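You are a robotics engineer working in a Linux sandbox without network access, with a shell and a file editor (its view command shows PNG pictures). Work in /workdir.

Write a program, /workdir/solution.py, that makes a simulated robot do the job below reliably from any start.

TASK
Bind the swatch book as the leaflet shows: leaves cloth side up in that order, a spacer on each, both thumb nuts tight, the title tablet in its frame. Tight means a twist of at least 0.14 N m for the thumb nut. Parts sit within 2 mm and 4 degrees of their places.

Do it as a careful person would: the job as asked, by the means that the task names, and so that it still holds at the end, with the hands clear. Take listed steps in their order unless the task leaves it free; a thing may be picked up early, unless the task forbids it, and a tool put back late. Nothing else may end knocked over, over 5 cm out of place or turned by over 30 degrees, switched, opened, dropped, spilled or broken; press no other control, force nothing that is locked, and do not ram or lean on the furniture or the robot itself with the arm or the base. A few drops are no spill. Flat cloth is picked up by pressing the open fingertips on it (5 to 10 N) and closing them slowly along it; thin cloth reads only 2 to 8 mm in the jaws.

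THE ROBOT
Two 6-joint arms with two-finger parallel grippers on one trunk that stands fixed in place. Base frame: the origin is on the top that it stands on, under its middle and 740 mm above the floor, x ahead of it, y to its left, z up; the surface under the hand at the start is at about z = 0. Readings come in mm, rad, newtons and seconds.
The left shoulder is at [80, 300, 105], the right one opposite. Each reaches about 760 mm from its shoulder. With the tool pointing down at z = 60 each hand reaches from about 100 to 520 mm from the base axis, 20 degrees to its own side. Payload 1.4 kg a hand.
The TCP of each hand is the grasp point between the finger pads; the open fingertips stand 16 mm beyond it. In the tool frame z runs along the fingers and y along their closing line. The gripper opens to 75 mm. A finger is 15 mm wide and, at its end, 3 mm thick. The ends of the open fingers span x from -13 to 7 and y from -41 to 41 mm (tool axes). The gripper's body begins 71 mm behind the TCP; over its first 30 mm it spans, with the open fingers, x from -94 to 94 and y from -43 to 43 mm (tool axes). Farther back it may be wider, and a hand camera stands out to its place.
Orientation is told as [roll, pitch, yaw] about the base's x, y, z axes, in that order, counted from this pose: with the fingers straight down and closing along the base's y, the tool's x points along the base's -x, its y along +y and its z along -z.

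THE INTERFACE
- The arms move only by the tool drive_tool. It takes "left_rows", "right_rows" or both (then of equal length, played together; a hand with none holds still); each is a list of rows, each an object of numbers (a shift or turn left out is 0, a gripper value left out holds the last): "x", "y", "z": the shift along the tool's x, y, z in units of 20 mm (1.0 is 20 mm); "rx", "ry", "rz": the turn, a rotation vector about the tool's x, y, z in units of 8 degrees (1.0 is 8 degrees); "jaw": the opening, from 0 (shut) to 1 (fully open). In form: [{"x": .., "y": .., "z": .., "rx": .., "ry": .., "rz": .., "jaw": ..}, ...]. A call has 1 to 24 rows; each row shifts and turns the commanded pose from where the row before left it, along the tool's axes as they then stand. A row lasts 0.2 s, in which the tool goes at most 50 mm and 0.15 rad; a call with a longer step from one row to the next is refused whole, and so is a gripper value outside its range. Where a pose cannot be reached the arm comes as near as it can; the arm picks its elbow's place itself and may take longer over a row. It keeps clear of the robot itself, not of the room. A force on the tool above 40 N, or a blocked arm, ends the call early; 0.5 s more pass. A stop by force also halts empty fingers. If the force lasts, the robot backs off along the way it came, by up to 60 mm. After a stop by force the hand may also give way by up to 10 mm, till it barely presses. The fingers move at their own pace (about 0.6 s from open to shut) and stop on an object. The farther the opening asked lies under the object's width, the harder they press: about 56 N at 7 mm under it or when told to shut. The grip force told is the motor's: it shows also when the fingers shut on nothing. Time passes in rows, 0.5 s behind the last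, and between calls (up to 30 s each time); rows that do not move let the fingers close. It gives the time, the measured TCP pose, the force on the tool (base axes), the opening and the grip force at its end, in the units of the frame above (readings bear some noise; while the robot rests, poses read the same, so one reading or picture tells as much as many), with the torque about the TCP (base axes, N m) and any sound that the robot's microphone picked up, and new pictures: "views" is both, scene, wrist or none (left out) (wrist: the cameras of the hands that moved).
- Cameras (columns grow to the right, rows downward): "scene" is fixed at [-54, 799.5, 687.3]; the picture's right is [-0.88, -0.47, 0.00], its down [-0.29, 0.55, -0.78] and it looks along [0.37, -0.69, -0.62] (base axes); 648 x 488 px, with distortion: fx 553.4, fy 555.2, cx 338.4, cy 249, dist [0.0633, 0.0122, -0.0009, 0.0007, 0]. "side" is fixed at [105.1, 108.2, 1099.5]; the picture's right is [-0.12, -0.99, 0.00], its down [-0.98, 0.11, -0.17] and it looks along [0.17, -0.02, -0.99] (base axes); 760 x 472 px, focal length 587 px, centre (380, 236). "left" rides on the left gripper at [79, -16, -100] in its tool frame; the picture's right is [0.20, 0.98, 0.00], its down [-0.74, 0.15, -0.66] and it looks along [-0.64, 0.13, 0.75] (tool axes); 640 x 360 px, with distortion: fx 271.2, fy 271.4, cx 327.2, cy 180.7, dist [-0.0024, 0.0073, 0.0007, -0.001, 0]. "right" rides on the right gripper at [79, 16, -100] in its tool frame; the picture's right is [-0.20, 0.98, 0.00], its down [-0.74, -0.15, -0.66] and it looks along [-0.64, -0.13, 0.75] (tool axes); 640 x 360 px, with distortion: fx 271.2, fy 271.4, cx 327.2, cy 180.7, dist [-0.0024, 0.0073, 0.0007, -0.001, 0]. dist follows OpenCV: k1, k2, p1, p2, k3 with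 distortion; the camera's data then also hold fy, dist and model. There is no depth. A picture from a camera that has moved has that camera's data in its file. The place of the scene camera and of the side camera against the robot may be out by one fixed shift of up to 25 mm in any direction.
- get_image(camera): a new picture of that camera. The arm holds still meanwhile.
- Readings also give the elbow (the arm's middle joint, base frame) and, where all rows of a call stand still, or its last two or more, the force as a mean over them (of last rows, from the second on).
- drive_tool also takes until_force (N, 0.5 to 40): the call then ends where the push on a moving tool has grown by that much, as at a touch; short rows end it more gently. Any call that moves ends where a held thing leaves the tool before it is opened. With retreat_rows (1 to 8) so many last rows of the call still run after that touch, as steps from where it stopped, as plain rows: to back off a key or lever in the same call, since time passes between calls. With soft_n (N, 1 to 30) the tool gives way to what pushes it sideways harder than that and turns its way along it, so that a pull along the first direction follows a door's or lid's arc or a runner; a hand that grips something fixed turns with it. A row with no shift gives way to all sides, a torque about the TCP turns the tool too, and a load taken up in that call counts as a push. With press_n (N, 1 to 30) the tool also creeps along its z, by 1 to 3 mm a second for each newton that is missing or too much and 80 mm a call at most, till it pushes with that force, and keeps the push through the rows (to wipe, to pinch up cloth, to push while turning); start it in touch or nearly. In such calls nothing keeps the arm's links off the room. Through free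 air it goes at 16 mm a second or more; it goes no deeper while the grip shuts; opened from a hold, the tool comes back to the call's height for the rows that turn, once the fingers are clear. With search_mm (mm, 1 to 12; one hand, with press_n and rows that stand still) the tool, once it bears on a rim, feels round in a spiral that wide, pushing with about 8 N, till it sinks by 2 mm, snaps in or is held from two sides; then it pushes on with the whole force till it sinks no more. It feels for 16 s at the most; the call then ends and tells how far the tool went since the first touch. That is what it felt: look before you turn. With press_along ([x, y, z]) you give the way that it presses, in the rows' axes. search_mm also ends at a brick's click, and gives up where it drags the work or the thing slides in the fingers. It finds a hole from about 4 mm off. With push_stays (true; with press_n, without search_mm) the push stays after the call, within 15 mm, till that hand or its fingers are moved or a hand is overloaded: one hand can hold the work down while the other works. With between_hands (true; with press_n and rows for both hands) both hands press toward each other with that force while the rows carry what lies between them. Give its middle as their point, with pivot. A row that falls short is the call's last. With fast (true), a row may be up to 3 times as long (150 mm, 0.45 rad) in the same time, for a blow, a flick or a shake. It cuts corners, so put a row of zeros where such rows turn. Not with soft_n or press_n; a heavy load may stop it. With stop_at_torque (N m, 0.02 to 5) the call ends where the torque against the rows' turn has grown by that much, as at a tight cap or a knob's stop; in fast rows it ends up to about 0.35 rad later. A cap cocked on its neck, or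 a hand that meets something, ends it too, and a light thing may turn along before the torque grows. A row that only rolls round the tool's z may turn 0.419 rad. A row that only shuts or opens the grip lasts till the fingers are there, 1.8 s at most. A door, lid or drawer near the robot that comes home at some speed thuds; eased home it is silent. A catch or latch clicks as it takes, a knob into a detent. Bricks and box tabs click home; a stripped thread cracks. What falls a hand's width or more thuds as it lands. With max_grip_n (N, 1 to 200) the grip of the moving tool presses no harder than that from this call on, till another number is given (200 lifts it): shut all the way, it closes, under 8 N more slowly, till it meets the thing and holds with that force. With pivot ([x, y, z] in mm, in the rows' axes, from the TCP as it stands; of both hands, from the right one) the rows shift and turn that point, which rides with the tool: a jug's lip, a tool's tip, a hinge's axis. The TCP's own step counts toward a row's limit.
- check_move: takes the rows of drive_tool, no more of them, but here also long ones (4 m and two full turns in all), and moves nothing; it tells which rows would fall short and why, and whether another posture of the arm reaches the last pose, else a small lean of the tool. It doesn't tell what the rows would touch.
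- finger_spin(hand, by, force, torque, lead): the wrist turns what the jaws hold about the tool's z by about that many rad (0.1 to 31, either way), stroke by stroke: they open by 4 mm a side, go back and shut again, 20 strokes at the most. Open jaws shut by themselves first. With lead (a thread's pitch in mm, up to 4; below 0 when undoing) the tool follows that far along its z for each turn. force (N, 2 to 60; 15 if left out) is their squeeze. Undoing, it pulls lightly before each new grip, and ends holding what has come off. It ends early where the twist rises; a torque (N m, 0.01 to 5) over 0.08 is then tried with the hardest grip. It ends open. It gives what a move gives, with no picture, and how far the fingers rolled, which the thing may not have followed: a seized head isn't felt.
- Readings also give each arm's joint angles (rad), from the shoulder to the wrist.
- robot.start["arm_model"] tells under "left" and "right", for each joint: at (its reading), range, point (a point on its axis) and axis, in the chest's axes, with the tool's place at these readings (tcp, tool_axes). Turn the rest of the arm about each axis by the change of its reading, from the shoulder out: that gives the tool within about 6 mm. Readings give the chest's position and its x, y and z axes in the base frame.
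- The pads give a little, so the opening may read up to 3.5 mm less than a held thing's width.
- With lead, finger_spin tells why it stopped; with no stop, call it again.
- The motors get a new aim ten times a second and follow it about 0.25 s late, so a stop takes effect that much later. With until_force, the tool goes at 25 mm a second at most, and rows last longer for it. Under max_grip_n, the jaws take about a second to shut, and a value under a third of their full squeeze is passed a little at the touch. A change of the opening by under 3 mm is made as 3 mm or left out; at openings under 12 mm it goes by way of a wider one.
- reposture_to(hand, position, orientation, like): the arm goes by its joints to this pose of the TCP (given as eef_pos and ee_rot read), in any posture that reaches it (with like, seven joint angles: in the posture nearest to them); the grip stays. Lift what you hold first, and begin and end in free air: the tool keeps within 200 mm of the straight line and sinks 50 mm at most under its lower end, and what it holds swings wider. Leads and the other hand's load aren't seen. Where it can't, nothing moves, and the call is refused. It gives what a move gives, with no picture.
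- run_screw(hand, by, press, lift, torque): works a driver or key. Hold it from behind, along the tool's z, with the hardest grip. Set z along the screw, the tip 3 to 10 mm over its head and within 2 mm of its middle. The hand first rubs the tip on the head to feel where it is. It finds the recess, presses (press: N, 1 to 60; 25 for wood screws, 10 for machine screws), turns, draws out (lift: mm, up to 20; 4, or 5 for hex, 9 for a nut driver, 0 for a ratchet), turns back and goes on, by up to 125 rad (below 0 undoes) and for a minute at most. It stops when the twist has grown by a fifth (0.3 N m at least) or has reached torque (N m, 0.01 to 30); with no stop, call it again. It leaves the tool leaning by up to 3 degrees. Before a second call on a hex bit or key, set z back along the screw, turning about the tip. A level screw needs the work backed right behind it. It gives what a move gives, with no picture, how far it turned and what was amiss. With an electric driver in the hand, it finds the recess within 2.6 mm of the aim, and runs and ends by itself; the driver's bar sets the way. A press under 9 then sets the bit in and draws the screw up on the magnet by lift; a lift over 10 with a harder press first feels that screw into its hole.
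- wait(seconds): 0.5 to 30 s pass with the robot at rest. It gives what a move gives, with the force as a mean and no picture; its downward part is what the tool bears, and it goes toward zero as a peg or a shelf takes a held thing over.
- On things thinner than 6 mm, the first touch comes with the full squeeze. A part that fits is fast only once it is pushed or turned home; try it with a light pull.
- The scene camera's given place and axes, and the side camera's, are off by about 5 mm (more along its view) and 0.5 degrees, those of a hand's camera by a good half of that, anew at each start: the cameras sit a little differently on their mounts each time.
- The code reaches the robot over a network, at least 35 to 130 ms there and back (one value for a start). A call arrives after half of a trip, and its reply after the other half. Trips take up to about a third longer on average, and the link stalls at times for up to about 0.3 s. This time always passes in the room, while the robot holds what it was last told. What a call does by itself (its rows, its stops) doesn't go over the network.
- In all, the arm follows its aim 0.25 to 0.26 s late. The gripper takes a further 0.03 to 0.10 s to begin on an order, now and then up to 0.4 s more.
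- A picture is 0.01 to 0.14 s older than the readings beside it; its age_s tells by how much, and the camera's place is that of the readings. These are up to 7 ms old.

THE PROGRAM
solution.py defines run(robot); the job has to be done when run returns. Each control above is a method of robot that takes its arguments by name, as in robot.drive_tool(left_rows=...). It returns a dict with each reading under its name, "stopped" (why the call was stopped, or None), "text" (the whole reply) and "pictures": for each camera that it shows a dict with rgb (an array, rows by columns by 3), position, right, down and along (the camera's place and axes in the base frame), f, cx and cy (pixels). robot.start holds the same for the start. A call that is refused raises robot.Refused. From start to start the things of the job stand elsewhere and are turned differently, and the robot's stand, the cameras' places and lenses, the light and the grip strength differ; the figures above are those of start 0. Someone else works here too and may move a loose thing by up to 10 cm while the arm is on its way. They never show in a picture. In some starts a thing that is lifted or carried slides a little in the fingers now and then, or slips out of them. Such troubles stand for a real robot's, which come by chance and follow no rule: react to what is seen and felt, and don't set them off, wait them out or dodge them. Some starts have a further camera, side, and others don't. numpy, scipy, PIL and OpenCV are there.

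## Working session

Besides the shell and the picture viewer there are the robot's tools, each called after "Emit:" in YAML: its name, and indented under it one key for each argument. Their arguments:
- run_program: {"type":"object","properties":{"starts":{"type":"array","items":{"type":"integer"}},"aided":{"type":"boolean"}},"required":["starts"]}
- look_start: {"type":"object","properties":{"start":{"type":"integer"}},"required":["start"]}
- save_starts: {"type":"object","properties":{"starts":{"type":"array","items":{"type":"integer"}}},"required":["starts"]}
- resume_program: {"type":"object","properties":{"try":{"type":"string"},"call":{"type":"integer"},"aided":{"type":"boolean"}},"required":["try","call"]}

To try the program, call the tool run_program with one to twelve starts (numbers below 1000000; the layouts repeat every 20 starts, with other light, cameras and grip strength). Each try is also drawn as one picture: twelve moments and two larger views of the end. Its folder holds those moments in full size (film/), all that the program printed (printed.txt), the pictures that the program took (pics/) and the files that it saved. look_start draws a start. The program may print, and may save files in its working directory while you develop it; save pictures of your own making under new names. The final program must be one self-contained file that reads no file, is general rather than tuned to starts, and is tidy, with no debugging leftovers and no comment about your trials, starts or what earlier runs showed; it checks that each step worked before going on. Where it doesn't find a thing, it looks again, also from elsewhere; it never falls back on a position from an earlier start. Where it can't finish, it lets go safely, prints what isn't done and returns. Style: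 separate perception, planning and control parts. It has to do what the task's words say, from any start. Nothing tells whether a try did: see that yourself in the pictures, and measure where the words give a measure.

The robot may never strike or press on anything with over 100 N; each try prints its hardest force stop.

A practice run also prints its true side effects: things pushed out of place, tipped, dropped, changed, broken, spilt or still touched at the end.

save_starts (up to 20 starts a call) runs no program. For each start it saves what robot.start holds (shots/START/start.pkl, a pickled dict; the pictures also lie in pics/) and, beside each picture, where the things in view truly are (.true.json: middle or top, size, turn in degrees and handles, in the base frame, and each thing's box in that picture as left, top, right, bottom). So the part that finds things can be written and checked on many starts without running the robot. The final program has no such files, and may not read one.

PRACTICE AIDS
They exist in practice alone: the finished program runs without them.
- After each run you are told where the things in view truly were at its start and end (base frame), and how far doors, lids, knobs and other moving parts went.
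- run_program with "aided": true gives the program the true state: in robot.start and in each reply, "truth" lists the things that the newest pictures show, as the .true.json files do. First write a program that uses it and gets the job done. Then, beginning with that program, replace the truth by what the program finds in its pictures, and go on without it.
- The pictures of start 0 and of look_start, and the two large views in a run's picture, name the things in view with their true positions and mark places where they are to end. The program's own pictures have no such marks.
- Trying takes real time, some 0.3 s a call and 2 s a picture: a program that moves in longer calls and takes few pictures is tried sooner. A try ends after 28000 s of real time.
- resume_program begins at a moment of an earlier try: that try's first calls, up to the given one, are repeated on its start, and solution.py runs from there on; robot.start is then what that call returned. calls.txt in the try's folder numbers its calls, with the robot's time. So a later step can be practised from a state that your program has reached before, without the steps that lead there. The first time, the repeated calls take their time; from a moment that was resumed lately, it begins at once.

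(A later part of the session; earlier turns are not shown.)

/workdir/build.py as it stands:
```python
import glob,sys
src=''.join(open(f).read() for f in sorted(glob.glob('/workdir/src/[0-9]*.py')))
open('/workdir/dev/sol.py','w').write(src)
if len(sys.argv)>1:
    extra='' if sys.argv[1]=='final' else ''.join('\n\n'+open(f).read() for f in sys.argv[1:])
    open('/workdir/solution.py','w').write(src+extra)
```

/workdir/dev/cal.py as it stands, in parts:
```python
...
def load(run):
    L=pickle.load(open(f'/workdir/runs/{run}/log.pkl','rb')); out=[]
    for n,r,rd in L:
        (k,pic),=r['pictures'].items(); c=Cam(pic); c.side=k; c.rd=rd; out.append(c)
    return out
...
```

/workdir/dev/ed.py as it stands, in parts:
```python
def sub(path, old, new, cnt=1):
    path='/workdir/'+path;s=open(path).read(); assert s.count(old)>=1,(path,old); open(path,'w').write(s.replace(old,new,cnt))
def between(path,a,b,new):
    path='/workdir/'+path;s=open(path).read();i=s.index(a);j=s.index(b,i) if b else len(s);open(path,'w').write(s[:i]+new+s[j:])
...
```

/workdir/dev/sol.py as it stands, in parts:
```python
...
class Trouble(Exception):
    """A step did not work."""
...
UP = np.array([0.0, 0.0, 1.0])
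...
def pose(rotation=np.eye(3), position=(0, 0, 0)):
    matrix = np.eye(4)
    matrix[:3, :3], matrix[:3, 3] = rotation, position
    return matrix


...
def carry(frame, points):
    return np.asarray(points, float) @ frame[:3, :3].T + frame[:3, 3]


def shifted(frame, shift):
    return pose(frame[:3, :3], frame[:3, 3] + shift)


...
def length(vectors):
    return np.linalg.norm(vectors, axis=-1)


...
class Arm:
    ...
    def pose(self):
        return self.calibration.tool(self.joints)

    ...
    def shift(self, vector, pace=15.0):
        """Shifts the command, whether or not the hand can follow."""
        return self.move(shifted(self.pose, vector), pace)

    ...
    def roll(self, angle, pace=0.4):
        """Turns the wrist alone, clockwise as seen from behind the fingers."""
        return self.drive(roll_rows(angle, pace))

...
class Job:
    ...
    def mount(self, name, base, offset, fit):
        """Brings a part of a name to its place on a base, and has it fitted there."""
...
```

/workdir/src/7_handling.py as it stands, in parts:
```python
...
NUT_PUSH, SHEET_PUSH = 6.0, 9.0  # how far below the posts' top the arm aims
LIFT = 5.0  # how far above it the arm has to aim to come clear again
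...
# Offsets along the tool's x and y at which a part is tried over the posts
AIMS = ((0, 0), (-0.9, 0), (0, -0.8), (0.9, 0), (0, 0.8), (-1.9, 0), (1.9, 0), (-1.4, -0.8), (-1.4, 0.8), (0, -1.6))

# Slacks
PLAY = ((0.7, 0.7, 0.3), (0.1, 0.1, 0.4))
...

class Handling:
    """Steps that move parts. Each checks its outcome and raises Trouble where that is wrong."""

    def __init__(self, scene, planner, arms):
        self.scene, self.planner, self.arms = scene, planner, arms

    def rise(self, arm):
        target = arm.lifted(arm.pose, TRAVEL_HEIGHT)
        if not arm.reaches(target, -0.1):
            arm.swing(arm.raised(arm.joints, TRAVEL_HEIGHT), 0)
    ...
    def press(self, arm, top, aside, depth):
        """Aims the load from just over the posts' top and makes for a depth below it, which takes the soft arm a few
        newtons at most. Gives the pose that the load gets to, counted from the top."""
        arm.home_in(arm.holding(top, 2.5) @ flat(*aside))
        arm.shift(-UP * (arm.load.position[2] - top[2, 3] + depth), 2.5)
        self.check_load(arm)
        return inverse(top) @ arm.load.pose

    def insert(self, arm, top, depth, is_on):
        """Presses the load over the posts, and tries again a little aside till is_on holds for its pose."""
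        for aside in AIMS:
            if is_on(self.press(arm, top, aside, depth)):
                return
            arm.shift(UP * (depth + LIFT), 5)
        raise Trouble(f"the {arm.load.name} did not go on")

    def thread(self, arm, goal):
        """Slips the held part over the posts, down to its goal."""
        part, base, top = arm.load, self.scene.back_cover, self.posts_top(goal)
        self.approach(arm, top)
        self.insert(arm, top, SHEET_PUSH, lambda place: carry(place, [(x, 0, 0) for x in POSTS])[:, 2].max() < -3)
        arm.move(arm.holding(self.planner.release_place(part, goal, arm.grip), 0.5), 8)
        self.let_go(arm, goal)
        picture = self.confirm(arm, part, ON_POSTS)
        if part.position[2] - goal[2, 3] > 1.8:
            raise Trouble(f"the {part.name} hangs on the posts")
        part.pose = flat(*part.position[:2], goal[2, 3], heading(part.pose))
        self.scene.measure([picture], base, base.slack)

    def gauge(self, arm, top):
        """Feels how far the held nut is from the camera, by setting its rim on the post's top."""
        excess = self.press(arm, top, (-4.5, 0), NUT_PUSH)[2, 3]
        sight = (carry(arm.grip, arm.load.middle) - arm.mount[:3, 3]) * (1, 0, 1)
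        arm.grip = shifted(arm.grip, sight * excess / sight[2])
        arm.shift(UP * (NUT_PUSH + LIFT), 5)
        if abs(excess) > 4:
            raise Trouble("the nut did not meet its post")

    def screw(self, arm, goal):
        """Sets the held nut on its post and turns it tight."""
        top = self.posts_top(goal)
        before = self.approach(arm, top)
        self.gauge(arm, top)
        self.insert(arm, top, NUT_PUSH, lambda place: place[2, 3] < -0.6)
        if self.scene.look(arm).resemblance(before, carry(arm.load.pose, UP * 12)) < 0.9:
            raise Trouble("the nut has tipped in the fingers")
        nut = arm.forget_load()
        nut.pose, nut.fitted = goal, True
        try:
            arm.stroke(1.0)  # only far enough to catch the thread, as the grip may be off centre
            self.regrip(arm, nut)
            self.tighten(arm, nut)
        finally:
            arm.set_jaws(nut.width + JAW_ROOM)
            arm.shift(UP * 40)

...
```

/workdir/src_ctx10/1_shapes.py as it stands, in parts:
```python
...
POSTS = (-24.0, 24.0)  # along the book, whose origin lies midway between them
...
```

```bash
cd /workdir && cp -r src src_ctx11 && cat > dev/e120.py <<'E'
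from ed import *
sub(H,'''(-1.4, 0.8), (0, -1.6))
''','''(-1.4, 0.8), (0, -1.6))
NUT_AIMS = tuple((x + 0.7, y - 0.2) for x, y in AIMS)  # the hand drifts the other way as it comes down
''')
sub(H,'''class Handling:
''','''def is_centred(place):
    return length(place[:2, 3]) < 3


def sheet_is_on(places):
    return carry(places[-1], [(x, 0, 0) for x in POSTS])[:, 2].max() < -3


def nut_is_on(places):
    """A nut sinks only a little before it is turned, so its height is also compared with the earlier tries."""
    heights = [place[2, 3] for place in places]
    return is_centred(places[-1]) and heights[-1] < max(-0.6, max(heights) - 0.9)


class Handling:
''')
between(H,'    def insert(','    def thread(','''    def back_off(self, arm, place, depth):
        """Lifts the load again after a press. A nut is first turned back where its thread may have caught."""
        if arm.load.kind == "nut" and is_centred(place):
            arm.roll(-0.4)
        arm.shift(UP * (depth + LIFT), 5)

    def insert(self, arm, top, aims, depth, is_on):
        """Presses the load over the posts at one aim after the other, till is_on holds for the poses it got to."""
        places = []
        for aside in aims:
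            places.append(self.press(arm, top, aside, depth))
            if is_on(places):
                return
            self.back_off(arm, places[-1], depth)
        raise Trouble(f"the {arm.load.name} did not go on")

''')
sub(H,'self.insert(arm, top, SHEET_PUSH, lambda place: carry(place, [(x, 0, 0) for x in POSTS])[:, 2].max() < -3)','self.insert(arm, top, AIMS, SHEET_PUSH, sheet_is_on)')
sub(H,'self.insert(arm, top, NUT_PUSH, lambda place: place[2, 3] < -0.6)','self.insert(arm, top, NUT_AIMS, NUT_PUSH, nut_is_on)')
between(H,'        excess = self.press(arm, top, (-4.5, 0)','    def screw(','''        for aside in (-4.5, -5.5, -6.5):
            place = self.press(arm, top, (aside, 0), NUT_PUSH)
            self.back_off(arm, place, NUT_PUSH)
            if not is_centred(place) and abs(place[2, 3]) < 4:
                sight = (carry(arm.grip, arm.load.middle) - arm.mount[:3, 3]) * (1, 0, 1)
                arm.grip = shifted(arm.grip, sight * place[2, 3] / sight[2])
                return
        raise Trouble("the nut did not meet its post")

''')
E
cd dev && python e120.py && cd .. && sed -n 1,40p src/7_handling.py && grep -n "def gauge" -A14 src/7_handling.py; grep -n "def nut_shape" -A12 src/1_shapes.py
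```

```text
# ======================================================================================================
# Control: handling the parts
# ======================================================================================================

GRIP_FORCE, SPIN_FORCE = 35, 22
TIGHT = 0.19  # N m beyond the twist of a nut that runs free
WRIST_SWING = 1.97
NUT_PUSH, SHEET_PUSH = 6.0, 9.0  # how far below the posts' top the arm aims
LIFT = 5.0  # how far above it the arm has to aim to come clear again
HOVER = 5.2  # the tablet is let go this high over the frame's floor
# Offsets along the tool's x and y at which a part is tried over the posts
AIMS = ((0, 0), (-0.9, 0), (0, -0.8), (0.9, 0), (0, 0.8), (-1.9, 0), (1.9, 0), (-1.4, -0.8), (-1.4, 0.8), (0, -1.6))
NUT_AIMS = tuple((x + 0.7, y - 0.2) for x, y in AIMS)  # the hand drifts the other way as it comes down

# Slacks
PLAY = ((0.7, 0.7, 0.3), (0.1, 0.1, 0.4))
ON_POSTS = ((0.5, 0.5, 1.5), (1.0, 1.0, 0.7))
IN_FRAME = ((1.5, 1.5, 1.5), (4.0, 2.0, 2.0))


def is_centred(place):
    return length(place[:2, 3]) < 3


def sheet_is_on(places):
    return carry(places[-1], [(x, 0, 0) for x in POSTS])[:, 2].max() < -3


def nut_is_on(places):
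    """A nut sinks only a little before it is turned, so its height is also compared with the earlier tries."""
    heights = [place[2, 3] for place in places]
    return is_centred(places[-1]) and heights[-1] < max(-0.6, max(heights) - 0.9)


class Handling:
    """Steps that move parts. Each checks its outcome and raises Trouble where that is wrong."""

    def __init__(self, scene, planner, arms):
192:    def gauge(self, arm, top):
193-        """Feels how far the held nut is from the camera, by setting its rim on the post's top."""
194-        for aside in (-4.5, -5.5, -6.5):
195-            place = self.press(arm, top, (aside, 0), NUT_PUSH)
196-            self.back_off(arm, place, NUT_PUSH)
197-            if not is_centred(place) and abs(place[2, 3]) < 4:
198-                sight = (carry(arm.grip, arm.load.middle) - arm.mount[:3, 3]) * (1, 0, 1)
199-                arm.grip = shifted(arm.grip, sight * place[2, 3] / sight[2])
200-                return
201-        raise Trouble("the nut did not meet its post")
202-
203-    def screw(self, arm, goal):
204-        """Sets the held nut on its post and turns it tight."""
205-        top = self.posts_top(goal)
206-        before = self.approach(arm, top)
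121:def nut_shape():
122-    sections = ((6.5, (0, 5.3)), ((8.1, 10.8), (5.3, 6.8)), (10.8, (6.8, 12.3)), ((10.8, 6.0), (12.3, 14)))
123-    return [Cylinder(0, radius, heights, "brass") for radius, heights in sections]
124-
125-
126-def riser_shape(kind):
127-    """The two bars on which a flat part is laid out, in that part's frame."""
128-    stations, half_width = {"spacer": ((-12, 12), 10), "tablet": ((-15, 15), 10)}.get(kind, ((0, 114.5), 18))
129-    return [box((x - 3, x + 3), half_width, (BOARD_TOP - RISER_TOP, -0.5), "block") for x in stations]
130-
131-
132-def leaflet_shape():
133-    """The origin lies at the middle of its foot; x points into the sheet, and z up along it."""
```

```bash
cd /workdir && awk '/PRESS 861/{p=1} p{print; n++} n>34{exit}' runs/042_start207/log.txt | cut -c1-220; grep -h PRESS runs/042_*/log.txt | grep nut | grep "(-4.5" | sed 's/.*(-4.5, 0) //' | cut -c1-70 | head -30
```

```text
      PRESS 861 nut (-4.5, 0) [ 4.2  0.6 -2.3  0.1  0.   0. ] tool xy [-4.4  0.2] [[334.0, 71.0, 57.0]]
      home_in 866 tries 4 [ 0.15  0.   -0.41 -0.06  0.1  -0.  ]
  look 868 l [326.  68.  68.] innov [-0.5  0.4 -0.3  0.   0.1  0. ] n1027 0.66 t1.7 F [5.1, -4.0, 4.1]
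      load 0.45 [325.1  68.3  50.9  -0.1  -0.2 -43.2] dgrip [ 0.  0. -0. -0. -0. -0.] slide 0.0 ERR [-2.1  0.6 -0.1] yaw -41.5/68.0 tilt 0.2/1
      PRESS 868 nut (0, 0) [-0.8 -0.2  0.9 -0.1 -0.2  0. ] tool xy [0.6 0. ] [[331.0, 73.0, 58.0], [332.0, 121.0, 53.0]]
      home_in 873 tries 4 [ 0.02 -0.16  0.51 -0.03  0.02 -0.01]
  look 875 l [328.  66.  68.] innov [-0.4  0.1 -0.9 -0.1  0.3  0.1] n1007 0.73 t1.9 F [3.2, -3.6, 6.0]
      load 0.57 [326.4  67.   50.6  -0.5   0.1 -42.8] dgrip [ 0.  0. -0. -0.  0.  0.] slide 1.4 ERR [-2.7  1.4 -1.4] yaw -41.2/68.0 tilt 0.5/2
      PRESS 875 nut (-0.9, 0) [ 1.1 -0.2  0.6 -0.5  0.1  0.4] tool xy [-1.4  0.1] [[333.0, 71.0, 59.0], [332.0, 121.0, 53.0]]
      home_in 880 tries 4 [-0.16 -0.16 -0.92 -0.02  0.07  0.15]
  look 882 l [326.  66.  68.] innov [-0.1  0.2 -0.6 -0.   0.1  0.2] n1002 0.76 t1.7 F [2.2, -2.3, 4.1]
      load 0.42 [324.9  67.6  50.1  -0.2   0.1 -42.8] dgrip [-0.  0. -0. -0.  0. -0.] slide 0.0 ERR [-3.2  0.8 -1.9] yaw -41.1/63.0 tilt 0.2/5
      PRESS 882 nut (0, -0.8) [-0.4 -0.8  0.1 -0.2  0.1  0.4] tool xy [ 0.  -0.9] [[332.0, 72.0, 59.0], [331.0, 121.0, 51.0]]
      home_in 887 tries 4 [ 0.24 -0.56  0.07 -0.31  0.1  -0.07]
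  look 889 l [326.  67.  68.] innov [-0.3 -0.2 -0.4 -0.   0.1  0.1] n982 0.82 t0.8 F [4.8, -3.5, 4.9]
      load 0.37 [324.7  68.   50.2  -0.4  -0.3 -43.2] dgrip [ 0. -0. -0.  0.  0. -0.] slide 0.0 ERR [-2.5  1.3 -1.8] yaw -41.5/62.0 tilt 0.5/5
      PRESS 889 nut (0.9, 0) [-0.9 -0.7  0.2 -0.4 -0.3  0. ] tool xy [ 0.6 -0.3] [[331.0, 72.0, 59.0], [331.0, 121.0, 51.0]]
      home_in 894 tries 4 [ 0.21  0.3  -0.26  0.21  0.03 -0.04]
  DOUBT 0.56
  look 896 l [323.  69.  67.] innov [-4.3  0.6 -0.4  0.1 -0.1  0. ] n968 0.74 t1.9 F [4.4, -3.5, 3.2]
      load 0.40 [322.   69.6  49.8   0.4   0.1 -43.2] dgrip [ 0. -0. -0.  0.  0.  0.] slide 0.0 ERR [-8.3  2.7 -1.2] yaw -41.5/64.0 tilt 0.4/2
      PRESS 896 nut (0, 0.8) [-4.  -1.4 -0.2  0.4  0.1 -0. ] tool xy [ 4.  -1.7] [[334.0, 72.0, 58.0], [335.0, 120.0, 52.0]]
      home_in 901 tries 4 [ 0.61  0.49 -0.04 -0.23  0.37  0.13]
  FOLLOW 903 True [ 6.18 -4.47  0.    0.    0.   -0.24]
Trying again: the board has been moved.
904 == put_down left nut t 1256.1 [ 225.    -4.2    6.1   -0.5    0.1 -135. ] 
  FOLLOW 908 False [0. 0. 0. 0. 0. 0.]
  look 908 l [224.  -6.  65.] innov [ 0.1  0.  -0.2  0.1  0.  -0.1] n352 0.08 t16.4 F [-0.3, -2.7, 10.6]
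      load 0.00 [ 224.3   -5.5   48.2    0.8   -0.6 -134.9] dgrip [ 0.  0. -0.  0.  0. -0.] slide 0.0 ERR [-3.6  5.9  0.2] yaw -133.0/-28.0 tilt 1.0/0
   STOPPED 910 drive_tool stopped in row 3 (left hand): the force on the tool passed its limit at 60 N (the readings are from after the stop); the commanded pose is now the measured one
Trying again: the nut did not get down to its spot.
912 == put_down left nut t 1283.6 [ 225.1   -4.2    6.    -0.     0.1 -167. ] 
  look 916 l [226.  -6.  62.] innov [ 0.   0.  -0.1  0.2  0.1  0. ] n304 0.41 t0.4 F [-0.6, -4.6, 9.1]
      load 0.00 [ 226.9   -5.6   44.5    0.7    0.7 -167.2] dgrip [-0.  0. -0. -0. -0.  0.] slide 0.0 ERR [-3.1  3.8 -4.5] yaw -165.3/-60.0 tilt 1.0/2
   STOPPED 918 drive_tool stopped in row 3 (left hand): the force on the tool passed its limit at 41 N (the readings are from after the stop); the commanded pose is now the measured one
[ 5.1 -0.5 -0.2  0.  -0.1 -0.2] tool xy [-5.1 -0.5] [[335.0, 169.0, 57
[ 4.3  0.6 -0.7  0.  -0.2  0.1] tool xy [-4.2  0.6] [[335.0, 122.0, 57
[-4.6 -3.5 -0.2 -0.2  0.2  0.1] tool xy [-5.8  0.6] [[335.0, 169.0, 57
[ 6.2  0.7 -2.8  0.1 -0.4  0. ] tool xy [-6.1  0.4] [[334.0, 121.0, 57
[ 2.7  4.2 -0.1 -0.2  0.   0.1] tool xy [-5.  -0.2] [[335.0, 119.0, 57
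[ 5.1  0.8 -1.2  0.1 -0.3  0.1] tool xy [-5.1  0.5] [[335.0, 72.0, 57.
[ 5.4  0.7 -2.1  0.2 -0.4  0.5] tool xy [-5.2  0.4] [[334.0, 170.0, 57
[ 4.8  2.7 -1.5  0.3 -0.2  0. ] tool xy [-5.4 -0.2] [[334.0, 121.0, 57
[ 6.6  0.5 -1.2 -0.  -0.4  0.4] tool xy [-6.5  0.2] [[335.0, 119.0, 57
[ 1.1  0.1 -3.6 -0.2  0.7  0.1] tool xy [-1.5 -0. ] [[331.0, 74.0, 55.
[ 4.2  0.6 -2.3  0.1  0.   0. ] tool xy [-4.4  0.2] [[334.0, 71.0, 57.
[ 5.2  3.1 -0.5  0.4 -0.4  0.2] tool xy [-5.9 -0. ] [[335.0, 119.0, 57
[ 5.6  0.5 -1.6  0.1 -0.3  0. ] tool xy [-5.5  0.1] [[335.0, 71.0, 57.
[ 5.7 -0.4 -0.7 -0.  -0.2 -0.2] tool xy [-5.7 -0.3] [[334.0, 118.0, 57
[ 4.5  1.6 -1.4  0.3 -0.2  0.1] tool xy [-4.4  1.1] [[334.0, 72.0, 57.
[ 4.9  0.4 -0.9 -0.   0.1 -0. ] tool xy [-5.   0.3] [[335.0, 70.0, 57.
[ 4.7  0.5 -0.7 -0.  -0.3  0.2] tool xy [-4.7  0.4] [[335.0, 69.0, 57.
[ 0.8  5.3  0.1  0.5 -0.1 -0. ] tool xy [-5.1 -0.8] [[334.0, 19.0, 57.
[-4.5 -4.  -0.8 -0.1  0.2  0.1] tool xy [-5.9  0.8] [[335.0, 119.0, 57
[ 3.9  1.7 -3.7 -0.4  0.2  0. ] tool xy [-4.4 -0.3] [[332.0, 72.0, 57.
[ 5.9  0.9 -1.7  0.2 -0.2 -0.1] tool xy [-5.9  0.6] [[336.0, 69.0, 57.
[ 4.  -1.  -1.4 -0.  -0.3  0.2] tool xy [-4.  -0.8] [[332.0, 120.0, 57
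[ 6.4  1.2 -2.6  0.1 -0.3  0.1] tool xy [-6.4  1.2] [[335.0, 72.0, 57.
[ 5.3  0.2 -0.3  0.1 -0.3  0.2] tool xy [-5.2  0.1] [[335.0, 170.0, 57
[ 6.6  0.7 -1.2  0.  -0.3 -0.1] tool xy [-6.6  0.6] [[336.0, 121.0, 57
[-3.6 -1.4  0.5 -0.1 -0.2 -0. ] tool xy [-4.  -0.7] [[332.0, 69.0, 57.
[ 6.1  0.5 -0.5  0.1 -0.1  0.3] tool xy [-6.2  0.3] [[335.0, 20.0, 57.
```

```bash
cd /workdir && awk '/PRESS 812/{p=1} p{print; n++} /PRESS 861/{exit}' runs/042_start207/log.txt | cut -c1-200; sed -n '853,868p' runs/042_start207/calls.txt | cut -c1-400
```

```text
      PRESS 812 nut (-1.4, 0.8) [ 1.8 -0.1  0.7  0.  -0.6  0.1] tool xy [-1.6  0.2] [[334.0, 70.0, 57.0]]
      home_in 817 tries 4 [ 0.25  0.56  0.37  0.12  0.06 -0.1 ]
  look 819 l [328.  64.  67.] innov [ 0.2  0.4  0.  -0.  -0.   0. ] n1100 0.78 t1.9 F [1.7, -1.9, 4.5]
      load 0.44 [325.5  66.7  50.8   0.1  -0.7 -42.9] dgrip [-0.  0. -0.  0. -0. -0.] slide 0.0 ERR [-3.7  2.   0.8] yaw -41.2/-175.0 tilt 0.7/1
      PRESS 819 nut (0, -1.6) [ 0.6 -1.1  0.8  0.1 -0.7 -0. ] tool xy [-0.4 -1.5] [[333.0, 70.0, 57.0]]
Trying again: the nut did not go on.
821 == put_down left nut t 1114.8 [ 219.3   -0.2    6.1    0.1    0.5 -134.6] 
  DOUBT 0.67
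  look 824 l [217.  -2.  46.] innov [-0.9  0.9 -2.1  0.4 -0.3  0. ] n495 0.78 t0.8 F [1.6, -0.5, 0.8]
      load 0.85 [ 219.6    0.5   29.5    0.5    0.8 -134.7] dgrip [ 0.  0. -0. -0.  0. -0.] slide 0.9 ERR [0.3 1.7 1.5] yaw -133.0/93.0 tilt 0.9/1
829 #### next nut t 1125.9 cpu 130
  look 833 l [218.  38.  91.] innov [-1.2  0.  -0.8  0.  -0.2 -0.1] n1049 0.92 t0.5 F [-0.4, 0.6, -0.9]
  look 835 l [187.  24.  91.] innov [ 0.   0.8 -0.3 -0.1  0.3 -0.1] n626 0.88 t0.3 F [4.1, -5.9, 2.4]
  look 838 l [252.  24.  90.] innov [-0.6  0.5 -1.   0.3 -0.3  0.3] n567 0.83 t0.4 F [1.5, -1.3, 0.4]
    FOUND nut [216.6  -1.    6.    0.    0.    0. ] ERR [-0.6  0.1  0. ] yaw 1.7/93.0 tilt 0.0/0
  find_parts 3 t0.5 missing [] hints []
838 == pick left nut t 1143.0 [216.6  -1.    6.    0.    0.    0. ] tool [216.6  -1.   26.5 180.    0.  180. ]
  look 843 l [215.  -0.  69.] innov [-1.2  1.  -0.5 -0.  -0.1 -0.3] n642 0.85 t0.3 F [0.6, -1.6, 1.3]
      measure nut 0.95 [216.7  -0.1   6.    0.    0.    0. ] d [0.1 0.9 0.  0.  0.  0. ] ERR [-0.5  1.   0. ] yaw 1.7/93.0 tilt 0.0/0
  look 845 l [216.  -0.  41.] innov [-0.5  0.4  0.1 -0.   0.1 -0.1] n550 0.89 t0.2 F [0.1, -0.8, 0.3]
      measure nut 0.89 [217.   -0.2   6.    0.    0.    0. ] d [ 0.3 -0.1  0.   0.   0.   0. ] ERR [-0.2  0.9  0. ] yaw 1.7/93.0 tilt 0.0/0
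      jaws 847 21.1 32.1
  look 849 l [216.   1.  41.] innov [ 0.2  0.1  0.1 -0.2  0.1  0.1] n459 0.87 t0.2 F [-0.2, -0.2, -1.1]
      load 0.94 [216.4   0.8  21.2   0.3   0.4   0.1] dgrip [ 0.3 -0.1  0.2  0.   0.  -0. ] slide 0.4 ERR [-0.7  0.9  0.2] yaw 1.8/93.0 tilt 0.5/1
849 == screw left nut t 1158.9 [325.8  67.9  42.3   0.    0.  -43.2] 
  look 852 l [324.  68.  94.] innov [-1.6 -0.2 -0.8  0.2 -0.5  0.2] n1055 0.77 t1.5 F [4.2, -4.4, 0.8]
      load 0.94 [324.3  67.9  74.1   0.4  -0.7 -43. ] dgrip [ 0. -0.  0. -0.  0. -0.] slide 0.0 ERR [-0.  -0.8 -1.9] yaw -41.4/50.0 tilt 0.8/0
  look 855 l [326.  68.  73.] innov [-0.2  0.1 -0.2 -0.   0.  -0.1] n1066 0.77 t1.6 F [0.3, -0.6, 0.3]
      load 0.58 [326.8  68.1  53.5   0.   -0.2 -43.4] dgrip [-0. -0. -0.  0. -0. -0.] slide 0.6 ERR [-0.4 -0.6 -2.5] yaw -41.7/49.0 tilt 0.2/1
      home_in 859 tries 4 [ 0.51  0.03 -0.56  0.13  0.14 -0.05]
  look 861 l [329.  66.  67.] innov [ 0.3  0.9 -0.   0.  -0.1  0.1] n1109 0.73 t1.7 F [3.3, -1.5, 4.0]
      load 0.48 [329.3  65.4  47.7   0.1   0.  -43.1] dgrip [ 0. -0. -0.  0.  0. -0.] slide 0.0 ERR [-0.8 -0.2 -2.3] yaw -41.5/50.0 tilt 0.1/1
      PRESS 861 nut (-4.5, 0) [ 4.2  0.6 -2.3  0.1  0.   0. ] tool xy [-4.4  0.2] [[334.0, 71.0, 57.0]]
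853 1166.5 s drive_tool
854 1167.4 s drive_tool
855 1167.5 s get_image
856 1170.0 s drive_tool
857 1171.0 s drive_tool
858 1172.0 s drive_tool
859 1172.9 s drive_tool
860 1174.5 s drive_tool
861 1174.5 s get_image
862 1177.6 s drive_tool
863 1178.5 s drive_tool
864 1179.5 s drive_tool
865 1180.5 s drive_tool
866 1181.4 s drive_tool
867 1183.0 s drive_tool
868 1183.1 s get_image
```

```bash
cd /workdir && cat > solution.py <<'E'
def run(robot):
    def show(tag):
        r=robot.get_image(camera="left")
        T=r['truth'];T=T.get('things',T) if isinstance(T,dict) else T
        print(tag,[(t['name'][:9],t['centre'],t['yaw'],t['tilt']) for t in T if 'nut' in t['name'] or 'front' in t['name']])
    def go(tag,rows):
        r=robot.drive_tool(left_rows=rows);show(tag+str(r['left_eef_pos']))
    show('start')
    go('up',[{'z':-0.25}])
    for k in range(4): go('ccw',[{'rz':-1.43}])
    go('up',[{'z':-0.25}])
E
```

```text
(no output)
```

Emit:
resume_program:
  try: "042_start207"
  call: 862
  aided: true

```text
start 207: the program ran to its end; ended at 1183 s after 13 calls; force stops 0; side effects: sw nut0 is still touched; picture: runs/043_start207/film.png
truly, at the start (base frame, mm): red swatch leaf middle [410.0, -265.0, 17.0], turned 0.0 degrees; card spacer middle [255.0, 420.0, 16.0], turned -90.0 degrees; yellow swatch leaf middle [410.0, 255.0, 17.0], turned 0.0 degrees; card spacer middle [255.0, 310.0, 16.0], turned -90.0 degrees; green swatch leaf middle [410.0, -355.0, 17.0], turned 0.0 degrees; card spacer middle [255.0, 200.0, 16.0], turned -90.0 degrees; blue swatch leaf middle [410.0, 435.0, 17.0], turned 0.0 degrees; card spacer middle [255.0, -230.0, 16.0], turned -90.0 degrees; purple swatch leaf middle [410.0, 345.0, 17.0],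 turned 0.0 degrees; card spacer middle [255.0, -340.0, 16.0], turned -90.0 degrees; front cover middle [412.0, -175.0, 18.0], turned 0.0 degrees; title tablet middle [455.0, 120.0, 17.0], turned -90.0 degrees; thumb nut middle [432.0, -48.0, 13.0], turned -41.0 degrees; thumb nut middle [227.0, 63.0, 13.0], turned -133.0 degrees; binding board middle [370.0, 40.0, 7.0], turned -90.0 degrees; back cover middle [330.0, 38.0, 28.0], turned -90.0 degrees
truly, at the end (base frame, mm): red swatch leaf middle [332.0, 40.0, 15.0], turned -90.0 degrees; card spacer middle [332.0, 97.0, 27.0], turned -91.0 degrees; yellow swatch leaf middle [330.0, 40.0, 20.0], turned -91.0 degrees; card spacer middle [332.0, 97.0, 16.0], turned -91.0 degrees; green swatch leaf middle [330.0, 40.0, 25.0], turned -91.0 degrees; card spacer middle [332.0, 97.0, 21.0], turned -91.0 degrees; blue swatch leaf middle [331.0, 40.0, 31.0], turned -91.0 degrees; card spacer middle [331.0, 97.0, 32.0], turned -91.0 degrees; purple swatch leaf middle [330.0, 40.0, 36.0], turned -91.0 degrees; card spacer middle [331.0, 97.0, 37.0], turned -91.0 degrees; front cover middle [329.0, 38.0, 42.0], turned -91.0 degrees; title tablet middle [456.0, 120.0, 17.0], turned -90.0 degrees; thumb nut middle [334.0, 71.0, 69.0], turned 113.0 degrees; thumb nut middle [330.0, 121.0, 51.0], turned 159.0 degrees; back cover middle [330.0, 38.0, 30.0], turned -91.0 degrees; binding board middle [371.0, 40.0, 7.0], turned -90.0 degrees
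start [('front cov', [331.0, 38.0, 44.0], -90.0, 1), ('thumb nut', [332.0, 72.0, 59.0], 68.0, 2), ('thumb nut', [332.0, 120.0, 54.0], 160.0, 1)]
up[330.9, 62.8, 75.6] [('front cov', [329.0, 38.0, 42.0], -91.0, 4), ('thumb nut', [334.0, 70.0, 66.0], 68.0, 2), ('thumb nut', [330.0, 121.0, 51.0], 159.0, 4)]
ccw[331.7, 62.7, 79.9] [('front cov', [329.0, 38.0, 42.0], -91.0, 4), ('thumb nut', [334.0, 69.0, 70.0], 79.0, 2), ('thumb nut', [330.0, 121.0, 51.0], 159.0, 4)]
ccw[332.7, 63.1, 78.5] [('front cov', [329.0, 38.0, 42.0], -91.0, 4), ('thumb nut', [335.0, 70.0, 69.0], 90.0, 3), ('thumb nut', [330.0, 121.0, 51.0], 159.0, 4)]
ccw[333.0, 63.3, 78.7] [('front cov', [329.0, 38.0, 42.0], -91.0, 4), ('thumb nut', [335.0, 70.0, 68.0], 101.0, 2), ('thumb nut', [330.0, 121.0, 51.0], 159.0, 4)]
ccw[331.6, 63.2, 77.9] [('front cov', [329.0, 38.0, 42.0], -91.0, 4), ('thumb nut', [335.0, 71.0, 67.0], 113.0, 3), ('thumb nut', [330.0, 121.0, 51.0], 159.0, 4)]
up[330.8, 64.7, 79.9] [('front cov', [329.0, 38.0, 42.0], -91.0, 4), ('thumb nut', [334.0, 71.0, 69.0], 113.0, 3), ('thumb nut', [330.0, 121.0, 51.0], 159.0, 4)]
```

```bash
cd /workdir && grep -n "def board_shape" -A22 src/1_shapes.py; ls runs/043_start207/pics | head; cat > solution.py <<'E'
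def run(robot):
    def show(tag):
        r=robot.get_image(camera="left")
        T=r['truth'];T=T.get('things',T) if isinstance(T,dict) else T
        print(tag,[(t['centre'],t['yaw'],t['tilt']) for t in T if 'nut' in t['name'] or 'front' in t['name']])
    def go(tag,rows):
        r=robot.drive_tool(left_rows=rows);show(tag+str(r['left_eef_pos'][2]))
    UPS=[{'z':-0.55/3}]*3+[{'x':0}];DOWN=[{'z':0.11}]*5+[{'x':0}]
    show('start')
    go('ccw',[{'rz':-1.43}]*2)
    go('up',UPS)
    go('down',DOWN)
    for a in (0.5,0.5,0.5,0.5):
        go('cw',[{'rz':a}])
        go('up',UPS)
        go('down',DOWN)
E
```

```text
89:def board_shape():
90-    shape = [box(BOARD_X, BOARD_Y, (0, BOARD_TOP), "board")]
91-    shape += [box(xs, ys, (BOARD_TOP, 9.5), "block")
92-              for xs in ((-23, 17.2), (97.1, 137)) for ys in ((28.7, 40.6), (-40.6, -28.7))]
93-    return shape + [box(xs, 20, (BOARD_TOP, 9.5), "block") for xs in ((-50.6, -38.7), (156.8, 168.6))]
94-
95-
96-def back_cover_shape():
97-    return [box((-37.9, 155.9), 27.85, (0, 4.3), "cover"), box((-34.2, 152.3), 25.15, (4.3, 4.4), "lining"),
98-            *[Cylinder(x, 2.9, (4.3, POST_TOP - 1), "brass") for x in POSTS]]
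99-
100-
101-def leaf_shape(cloth):
102-    return [box((-38, 152), 27, (0, 2.5), "card"), box((53.3, 150.6), 25.5, (2.5, 5.5), cloth), *holes(2.5)]
103-
104-
105-def spacer_shape():
106-    return [box((-38, 38), 26.9, (0, 3), "spacer"), *holes(3)]
107-
108-
109-def front_cover_shape():
110-    bars = [((-34.6, 34.6), (11.6, 13.6)), ((-34.6, 34.6), (-13.6, -11.6)), ((-34.6, -32.6), 11.6),
111-            ((32.6, 34.6), 11.6)]
921_left.json
921_left.png
923_left.json
923_left.png
925_left.json
925_left.png
927_left.json
927_left.png
929_left.json
929_left.png
```

Emit:
resume_program:
  try: "042_start207"
  call: 756
  aided: true

```text
start 207: the program ran to its end; ended at 1058 s after 31 calls; force stops 0; side effects: sw nut0 is still touched; picture: runs/044_start207/film.png
truly, at the start (base frame, mm): red swatch leaf middle [410.0, -265.0, 17.0], turned 0.0 degrees; card spacer middle [255.0, 420.0, 16.0], turned -90.0 degrees; yellow swatch leaf middle [410.0, 255.0, 17.0], turned 0.0 degrees; card spacer middle [255.0, 310.0, 16.0], turned -90.0 degrees; green swatch leaf middle [410.0, -355.0, 17.0], turned 0.0 degrees; card spacer middle [255.0, 200.0, 16.0], turned -90.0 degrees; blue swatch leaf middle [410.0, 435.0, 17.0], turned 0.0 degrees; card spacer middle [255.0, -230.0, 16.0], turned -90.0 degrees; purple swatch leaf middle [410.0, 345.0, 17.0], turned 0.0 degrees; card spacer middle [255.0, -340.0, 16.0], turned -90.0 degrees; front cover middle [412.0, -175.0, 18.0], turned 0.0 degrees; title tablet middle [455.0, 120.0, 17.0], turned -90.0 degrees; thumb nut middle [432.0, -48.0, 13.0], turned -41.0 degrees; thumb nut middle [227.0, 63.0, 13.0], turned -133.0 degrees; binding board middle [370.0, 40.0, 7.0], turned -90.0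 degrees; back cover middle [330.0, 38.0, 28.0], turned -90.0 degrees
truly, at the end (base frame, mm): red swatch leaf middle [331.0, 40.0, 13.0], turned -90.0 degrees; card spacer middle [331.0, 97.0, 25.0], turned -90.0 degrees; yellow swatch leaf middle [329.0, 41.0, 18.0], turned -91.0 degrees; card spacer middle [331.0, 97.0, 14.0], turned -90.0 degrees; green swatch leaf middle [330.0, 40.0, 24.0], turned -91.0 degrees; card spacer middle [331.0, 98.0, 19.0], turned -90.0 degrees; blue swatch leaf middle [330.0, 40.0, 29.0], turned -90.0 degrees; card spacer middle [330.0, 97.0, 30.0], turned -91.0 degrees; purple swatch leaf middle [330.0, 40.0, 35.0], turned -90.0 degrees; card spacer middle [330.0, 97.0, 36.0], turned -90.0 degrees; front cover middle [330.0, 38.0, 41.0], turned -90.0 degrees; title tablet middle [455.0, 120.0, 17.0], turned -90.0 degrees; thumb nut middle [330.0, 74.0, 55.0], turned 179.0 degrees; thumb nut middle [331.0, 122.0, 49.0], turned 159.0 degrees; back cover middle [330.0, 39.0, 28.0], turned -90.0 degrees; binding board middle [370.0, 40.0, 7.0], turned -90.0 degrees
start [([330.0, 39.0, 41.0], -90.0, 0), ([331.0, 74.0, 55.0], -172.0, 0), ([331.0, 122.0, 49.0], 160.0, 0)]
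ccw65.6 [([330.0, 38.0, 41.0], -90.0, 0), ([330.0, 74.0, 55.0], -168.0, 0), ([330.0, 122.0, 49.0], 160.0, 0)]
up66.7 [([330.0, 38.0, 41.0], -90.0, 0), ([330.0, 74.0, 56.0], -167.0, 0), ([330.0, 122.0, 49.0], 160.0, 0)]
down65.7 [([330.0, 38.0, 41.0], -90.0, 0), ([330.0, 73.0, 55.0], -166.0, 0), ([330.0, 122.0, 49.0], 160.0, 0)]
cw65.6 [([330.0, 38.0, 41.0], -90.0, 0), ([330.0, 74.0, 55.0], -169.0, 0), ([330.0, 122.0, 49.0], 160.0, 0)]
up73.5 [([330.0, 38.0, 41.0], -90.0, 0), ([329.0, 74.0, 63.0], -170.0, 0), ([330.0, 122.0, 49.0], 160.0, 0)]
down65.5 [([330.0, 38.0, 41.0], -90.0, 0), ([330.0, 73.0, 55.0], -170.0, 0), ([330.0, 121.0, 49.0], 160.0, 0)]
cw65.6 [([330.0, 38.0, 41.0], -90.0, 0), ([330.0, 74.0, 55.0], -173.0, 0), ([330.0, 122.0, 49.0], 160.0, 0)]
up71.3 [([330.0, 39.0, 41.0], -90.0, 0), ([330.0, 74.0, 61.0], -173.0, 0), ([330.0, 122.0, 49.0], 160.0, 0)]
down65.6 [([330.0, 38.0, 41.0], -90.0, 0), ([330.0, 74.0, 55.0], -174.0, 0), ([330.0, 122.0, 49.0], 160.0, 0)]
cw65.3 [([330.0, 38.0, 41.0], -90.0, 0), ([330.0, 74.0, 55.0], -177.0, 0), ([330.0, 122.0, 49.0], 160.0, 0)]
up67.1 [([330.0, 38.0, 42.0], -90.0, 1), ([331.0, 73.0, 57.0], -177.0, 1), ([331.0, 121.0, 51.0], 160.0, 1)]
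down65.4 [([330.0, 38.0, 41.0], -90.0, 0), ([330.0, 74.0, 55.0], -177.0, 0), ([331.0, 122.0, 49.0], 159.0, 0)]
cw65.5 [([330.0, 38.0, 41.0], -90.0, 0), ([330.0, 74.0, 55.0], 179.0, 0), ([331.0, 122.0, 49.0], 159.0, 0)]
up67.6 [([330.0, 38.0, 42.0], -90.0, 0), ([330.0, 74.0, 57.0], 179.0, 0), ([330.0, 122.0, 51.0], 159.0, 0)]
down65.3 [([330.0, 38.0, 41.0], -90.0, 0), ([330.0, 74.0, 55.0], 179.0, 0), ([331.0, 122.0, 49.0], 159.0, 0)]
```

```bash
cd /workdir; cat > solution.py <<'E'
def run(robot):
    def show(tag):
        r=robot.get_image(camera="left")
        T=r['truth'];T=T.get('things',T) if isinstance(T,dict) else T
        print(tag,[(t['centre'],t['yaw'],t['tilt']) for t in T if 'nut' in t['name']])
    def go(tag,rows):
        r=robot.drive_tool(left_rows=rows);show(tag+str(r['left_eef_pos'])+str(r['left_gripper_width'])+' %.2f'%r['left_joint angles'][6])
    show('start')
    for k in range(6): go('up',[{'z':-0.11}])
E
python - <<'E'
import json,glob
for k in (861,868):
    pass
import pickle
D=pickle.load(open('/workdir/runs/042_start207/data.pkl','rb'))
for d in D:
    if d['n'] in (855,861,868): print(d['n'],d['k'],d['opening'])
E
ls runs/042_start207/pics | sed -n '1,4p'
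```

```text
855 174 21.1
861 175 21.1
868 176 20.7
000_left.json
000_left.png
000_right.json
000_right.png
```

Emit:
resume_program:
  try: "042_start207"
  call: 861
  aided: true

```text
start 207: the program ran to its end; ended at 1180 s after 13 calls; force stops 0; side effects: sw nut0 is still touched; picture: runs/045_start207/film.png
truly, at the start (base frame, mm): red swatch leaf middle [410.0, -265.0, 17.0], turned 0.0 degrees; card spacer middle [255.0, 420.0, 16.0], turned -90.0 degrees; yellow swatch leaf middle [410.0, 255.0, 17.0], turned 0.0 degrees; card spacer middle [255.0, 310.0, 16.0], turned -90.0 degrees; green swatch leaf middle [410.0, -355.0, 17.0], turned 0.0 degrees; card spacer middle [255.0, 200.0, 16.0], turned -90.0 degrees; blue swatch leaf middle [410.0, 435.0, 17.0], turned 0.0 degrees; card spacer middle [255.0, -230.0, 16.0], turned -90.0 degrees; purple swatch leaf middle [410.0, 345.0, 17.0], turned 0.0 degrees; card spacer middle [255.0, -340.0, 16.0], turned -90.0 degrees; front cover middle [412.0, -175.0, 18.0], turned 0.0 degrees; title tablet middle [455.0, 120.0, 17.0], turned -90.0 degrees; thumb nut middle [432.0, -48.0, 13.0], turned -41.0 degrees; thumb nut middle [227.0, 63.0, 13.0], turned -133.0 degrees; binding board middle [370.0, 40.0, 7.0], turned -90.0 degrees; back cover middle [330.0, 38.0, 28.0], turned -90.0 degrees
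truly, at the end (base frame, mm): red swatch leaf middle [332.0, 39.0, 15.0], turned -90.0 degrees; card spacer middle [332.0, 97.0, 27.0], turned -91.0 degrees; yellow swatch leaf middle [330.0, 40.0, 20.0], turned -91.0 degrees; card spacer middle [332.0, 97.0, 16.0], turned -91.0 degrees; green swatch leaf middle [330.0, 40.0, 25.0], turned -91.0 degrees; card spacer middle [332.0, 97.0, 21.0], turned -91.0 degrees; blue swatch leaf middle [331.0, 40.0, 31.0], turned -91.0 degrees; card spacer middle [331.0, 97.0, 32.0], turned -91.0 degrees; purple swatch leaf middle [330.0, 40.0, 36.0], turned -91.0 degrees; card spacer middle [331.0, 97.0, 37.0], turned -91.0 degrees; front cover middle [329.0, 38.0, 42.0], turned -91.0 degrees; title tablet middle [456.0, 120.0, 17.0], turned -90.0 degrees; thumb nut middle [333.0, 71.0, 63.0], turned 67.0 degrees; thumb nut middle [330.0, 121.0, 51.0], turned 159.0 degrees; back cover middle [330.0, 38.0, 30.0], turned -91.0 degrees; binding board middle [371.0, 40.0, 7.0], turned -90.0 degrees
start [([334.0, 71.0, 57.0], 50.0, 1), ([331.0, 120.0, 49.0], 160.0, 0)]
up[331.5, 63.2, 67.0]21.1 -0.04 [([334.0, 71.0, 57.0], 50.0, 1), ([331.0, 120.0, 49.0], 160.0, 0)]
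up[331.4, 64.3, 67.1]21.1 -0.04 [([333.0, 72.0, 57.0], 50.0, 1), ([331.0, 120.0, 49.0], 160.0, 0)]
up[328.3, 65.7, 68.5]20.8 -0.04 [([331.0, 73.0, 59.0], 68.0, 2), ([331.0, 121.0, 54.0], 160.0, 1)]
up[329.2, 65.0, 68.7]20.8 -0.04 [([332.0, 72.0, 59.0], 68.0, 2), ([332.0, 120.0, 54.0], 159.0, 2)]
up[329.9, 64.3, 71.3]20.7 -0.04 [([332.0, 72.0, 62.0], 67.0, 2), ([330.0, 121.0, 51.0], 159.0, 4)]
up[331.0, 63.5, 73.3]20.7 -0.04 [([333.0, 71.0, 63.0], 67.0, 2), ([330.0, 121.0, 51.0], 159.0, 4)]
```

```bash
cd /workdir && cat > dev/e121.py <<'E'
from ed import *
between(H,'    def back_off(','    def insert(','')
sub(H,'''            self.back_off(arm, places[-1], depth)
''','''            arm.shift(UP * (depth + LIFT), 5)
''')
sub(H,'''            self.back_off(arm, place, NUT_PUSH)
''','''            arm.shift(UP * (NUT_PUSH + LIFT) - 3 * arm.pose[:3, 0], 5)  # aside, so that it can't slip onto the thread
''')
E
cd dev && python e121.py && cd .. && python build.py dev/logproxy.py && sed -n '/def press/,/def tighten/p' src/7_handling.py && python -c "import ast;ast.parse(open('/workdir/solution.py').read())"
```

```text
    def press(self, arm, top, aside, depth):
        """Aims the load from just over the posts' top and makes for a depth below it, which takes the soft arm a few
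        newtons at most. Gives the pose that the load gets to, counted from the top."""
        arm.home_in(arm.holding(top, 2.5) @ flat(*aside))
        arm.shift(-UP * (arm.load.position[2] - top[2, 3] + depth), 2.5)
        self.check_load(arm)
        return inverse(top) @ arm.load.pose

    def insert(self, arm, top, aims, depth, is_on):
        """Presses the load over the posts at one aim after the other, till is_on holds for the poses it got to."""
        places = []
        for aside in aims:
            places.append(self.press(arm, top, aside, depth))
            if is_on(places):
                return
            arm.shift(UP * (depth + LIFT), 5)
        raise Trouble(f"the {arm.load.name} did not go on")

    def thread(self, arm, goal):
        """Slips the held part over the posts, down to its goal."""
        part, base, top = arm.load, self.scene.back_cover, self.posts_top(goal)
        self.approach(arm, top)
        self.insert(arm, top, AIMS, SHEET_PUSH, sheet_is_on)
        arm.move(arm.holding(self.planner.release_place(part, goal, arm.grip), 0.5), 8)
        self.let_go(arm, goal)
        picture = self.confirm(arm, part, ON_POSTS)
        if part.position[2] - goal[2, 3] > 1.8:
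            raise Trouble(f"the {part.name} hangs on the posts")
        part.pose = flat(*part.position[:2], goal[2, 3], heading(part.pose))
        self.scene.measure([picture], base, base.slack)

    def gauge(self, arm, top):
        """Feels how far the held nut is from the camera, by setting its rim on the post's top."""
        for aside in (-4.5, -5.5, -6.5):
            place = self.press(arm, top, (aside, 0), NUT_PUSH)
            arm.shift(UP * (NUT_PUSH + LIFT) - 3 * arm.pose[:3, 0], 5)  # aside, so that it can't slip onto the thread
            if not is_centred(place) and abs(place[2, 3]) < 4:
                sight = (carry(arm.grip, arm.load.middle) - arm.mount[:3, 3]) * (1, 0, 1)
                arm.grip = shifted(arm.grip, sight * place[2, 3] / sight[2])
                return
        raise Trouble("the nut did not meet its post")

    def screw(self, arm, goal):
        """Sets the held nut on its post and turns it tight."""
        top = self.posts_top(goal)
        before = self.approach(arm, top)
        self.gauge(arm, top)
        self.insert(arm, top, NUT_AIMS, NUT_PUSH, nut_is_on)
        if self.scene.look(arm).resemblance(before, carry(arm.load.pose, UP * 12)) < 0.9:
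            raise Trouble("the nut has tipped in the fingers")
        nut = arm.forget_load()
        nut.pose, nut.fitted = goal, True
        try:
            arm.stroke(1.0)  # only far enough to catch the thread, as the grip may be off centre
            self.regrip(arm, nut)
            self.tighten(arm, nut)
        finally:
            arm.set_jaws(nut.width + JAW_ROOM)
            arm.shift(UP * 40)

    def tighten(self, arm, nut):
```

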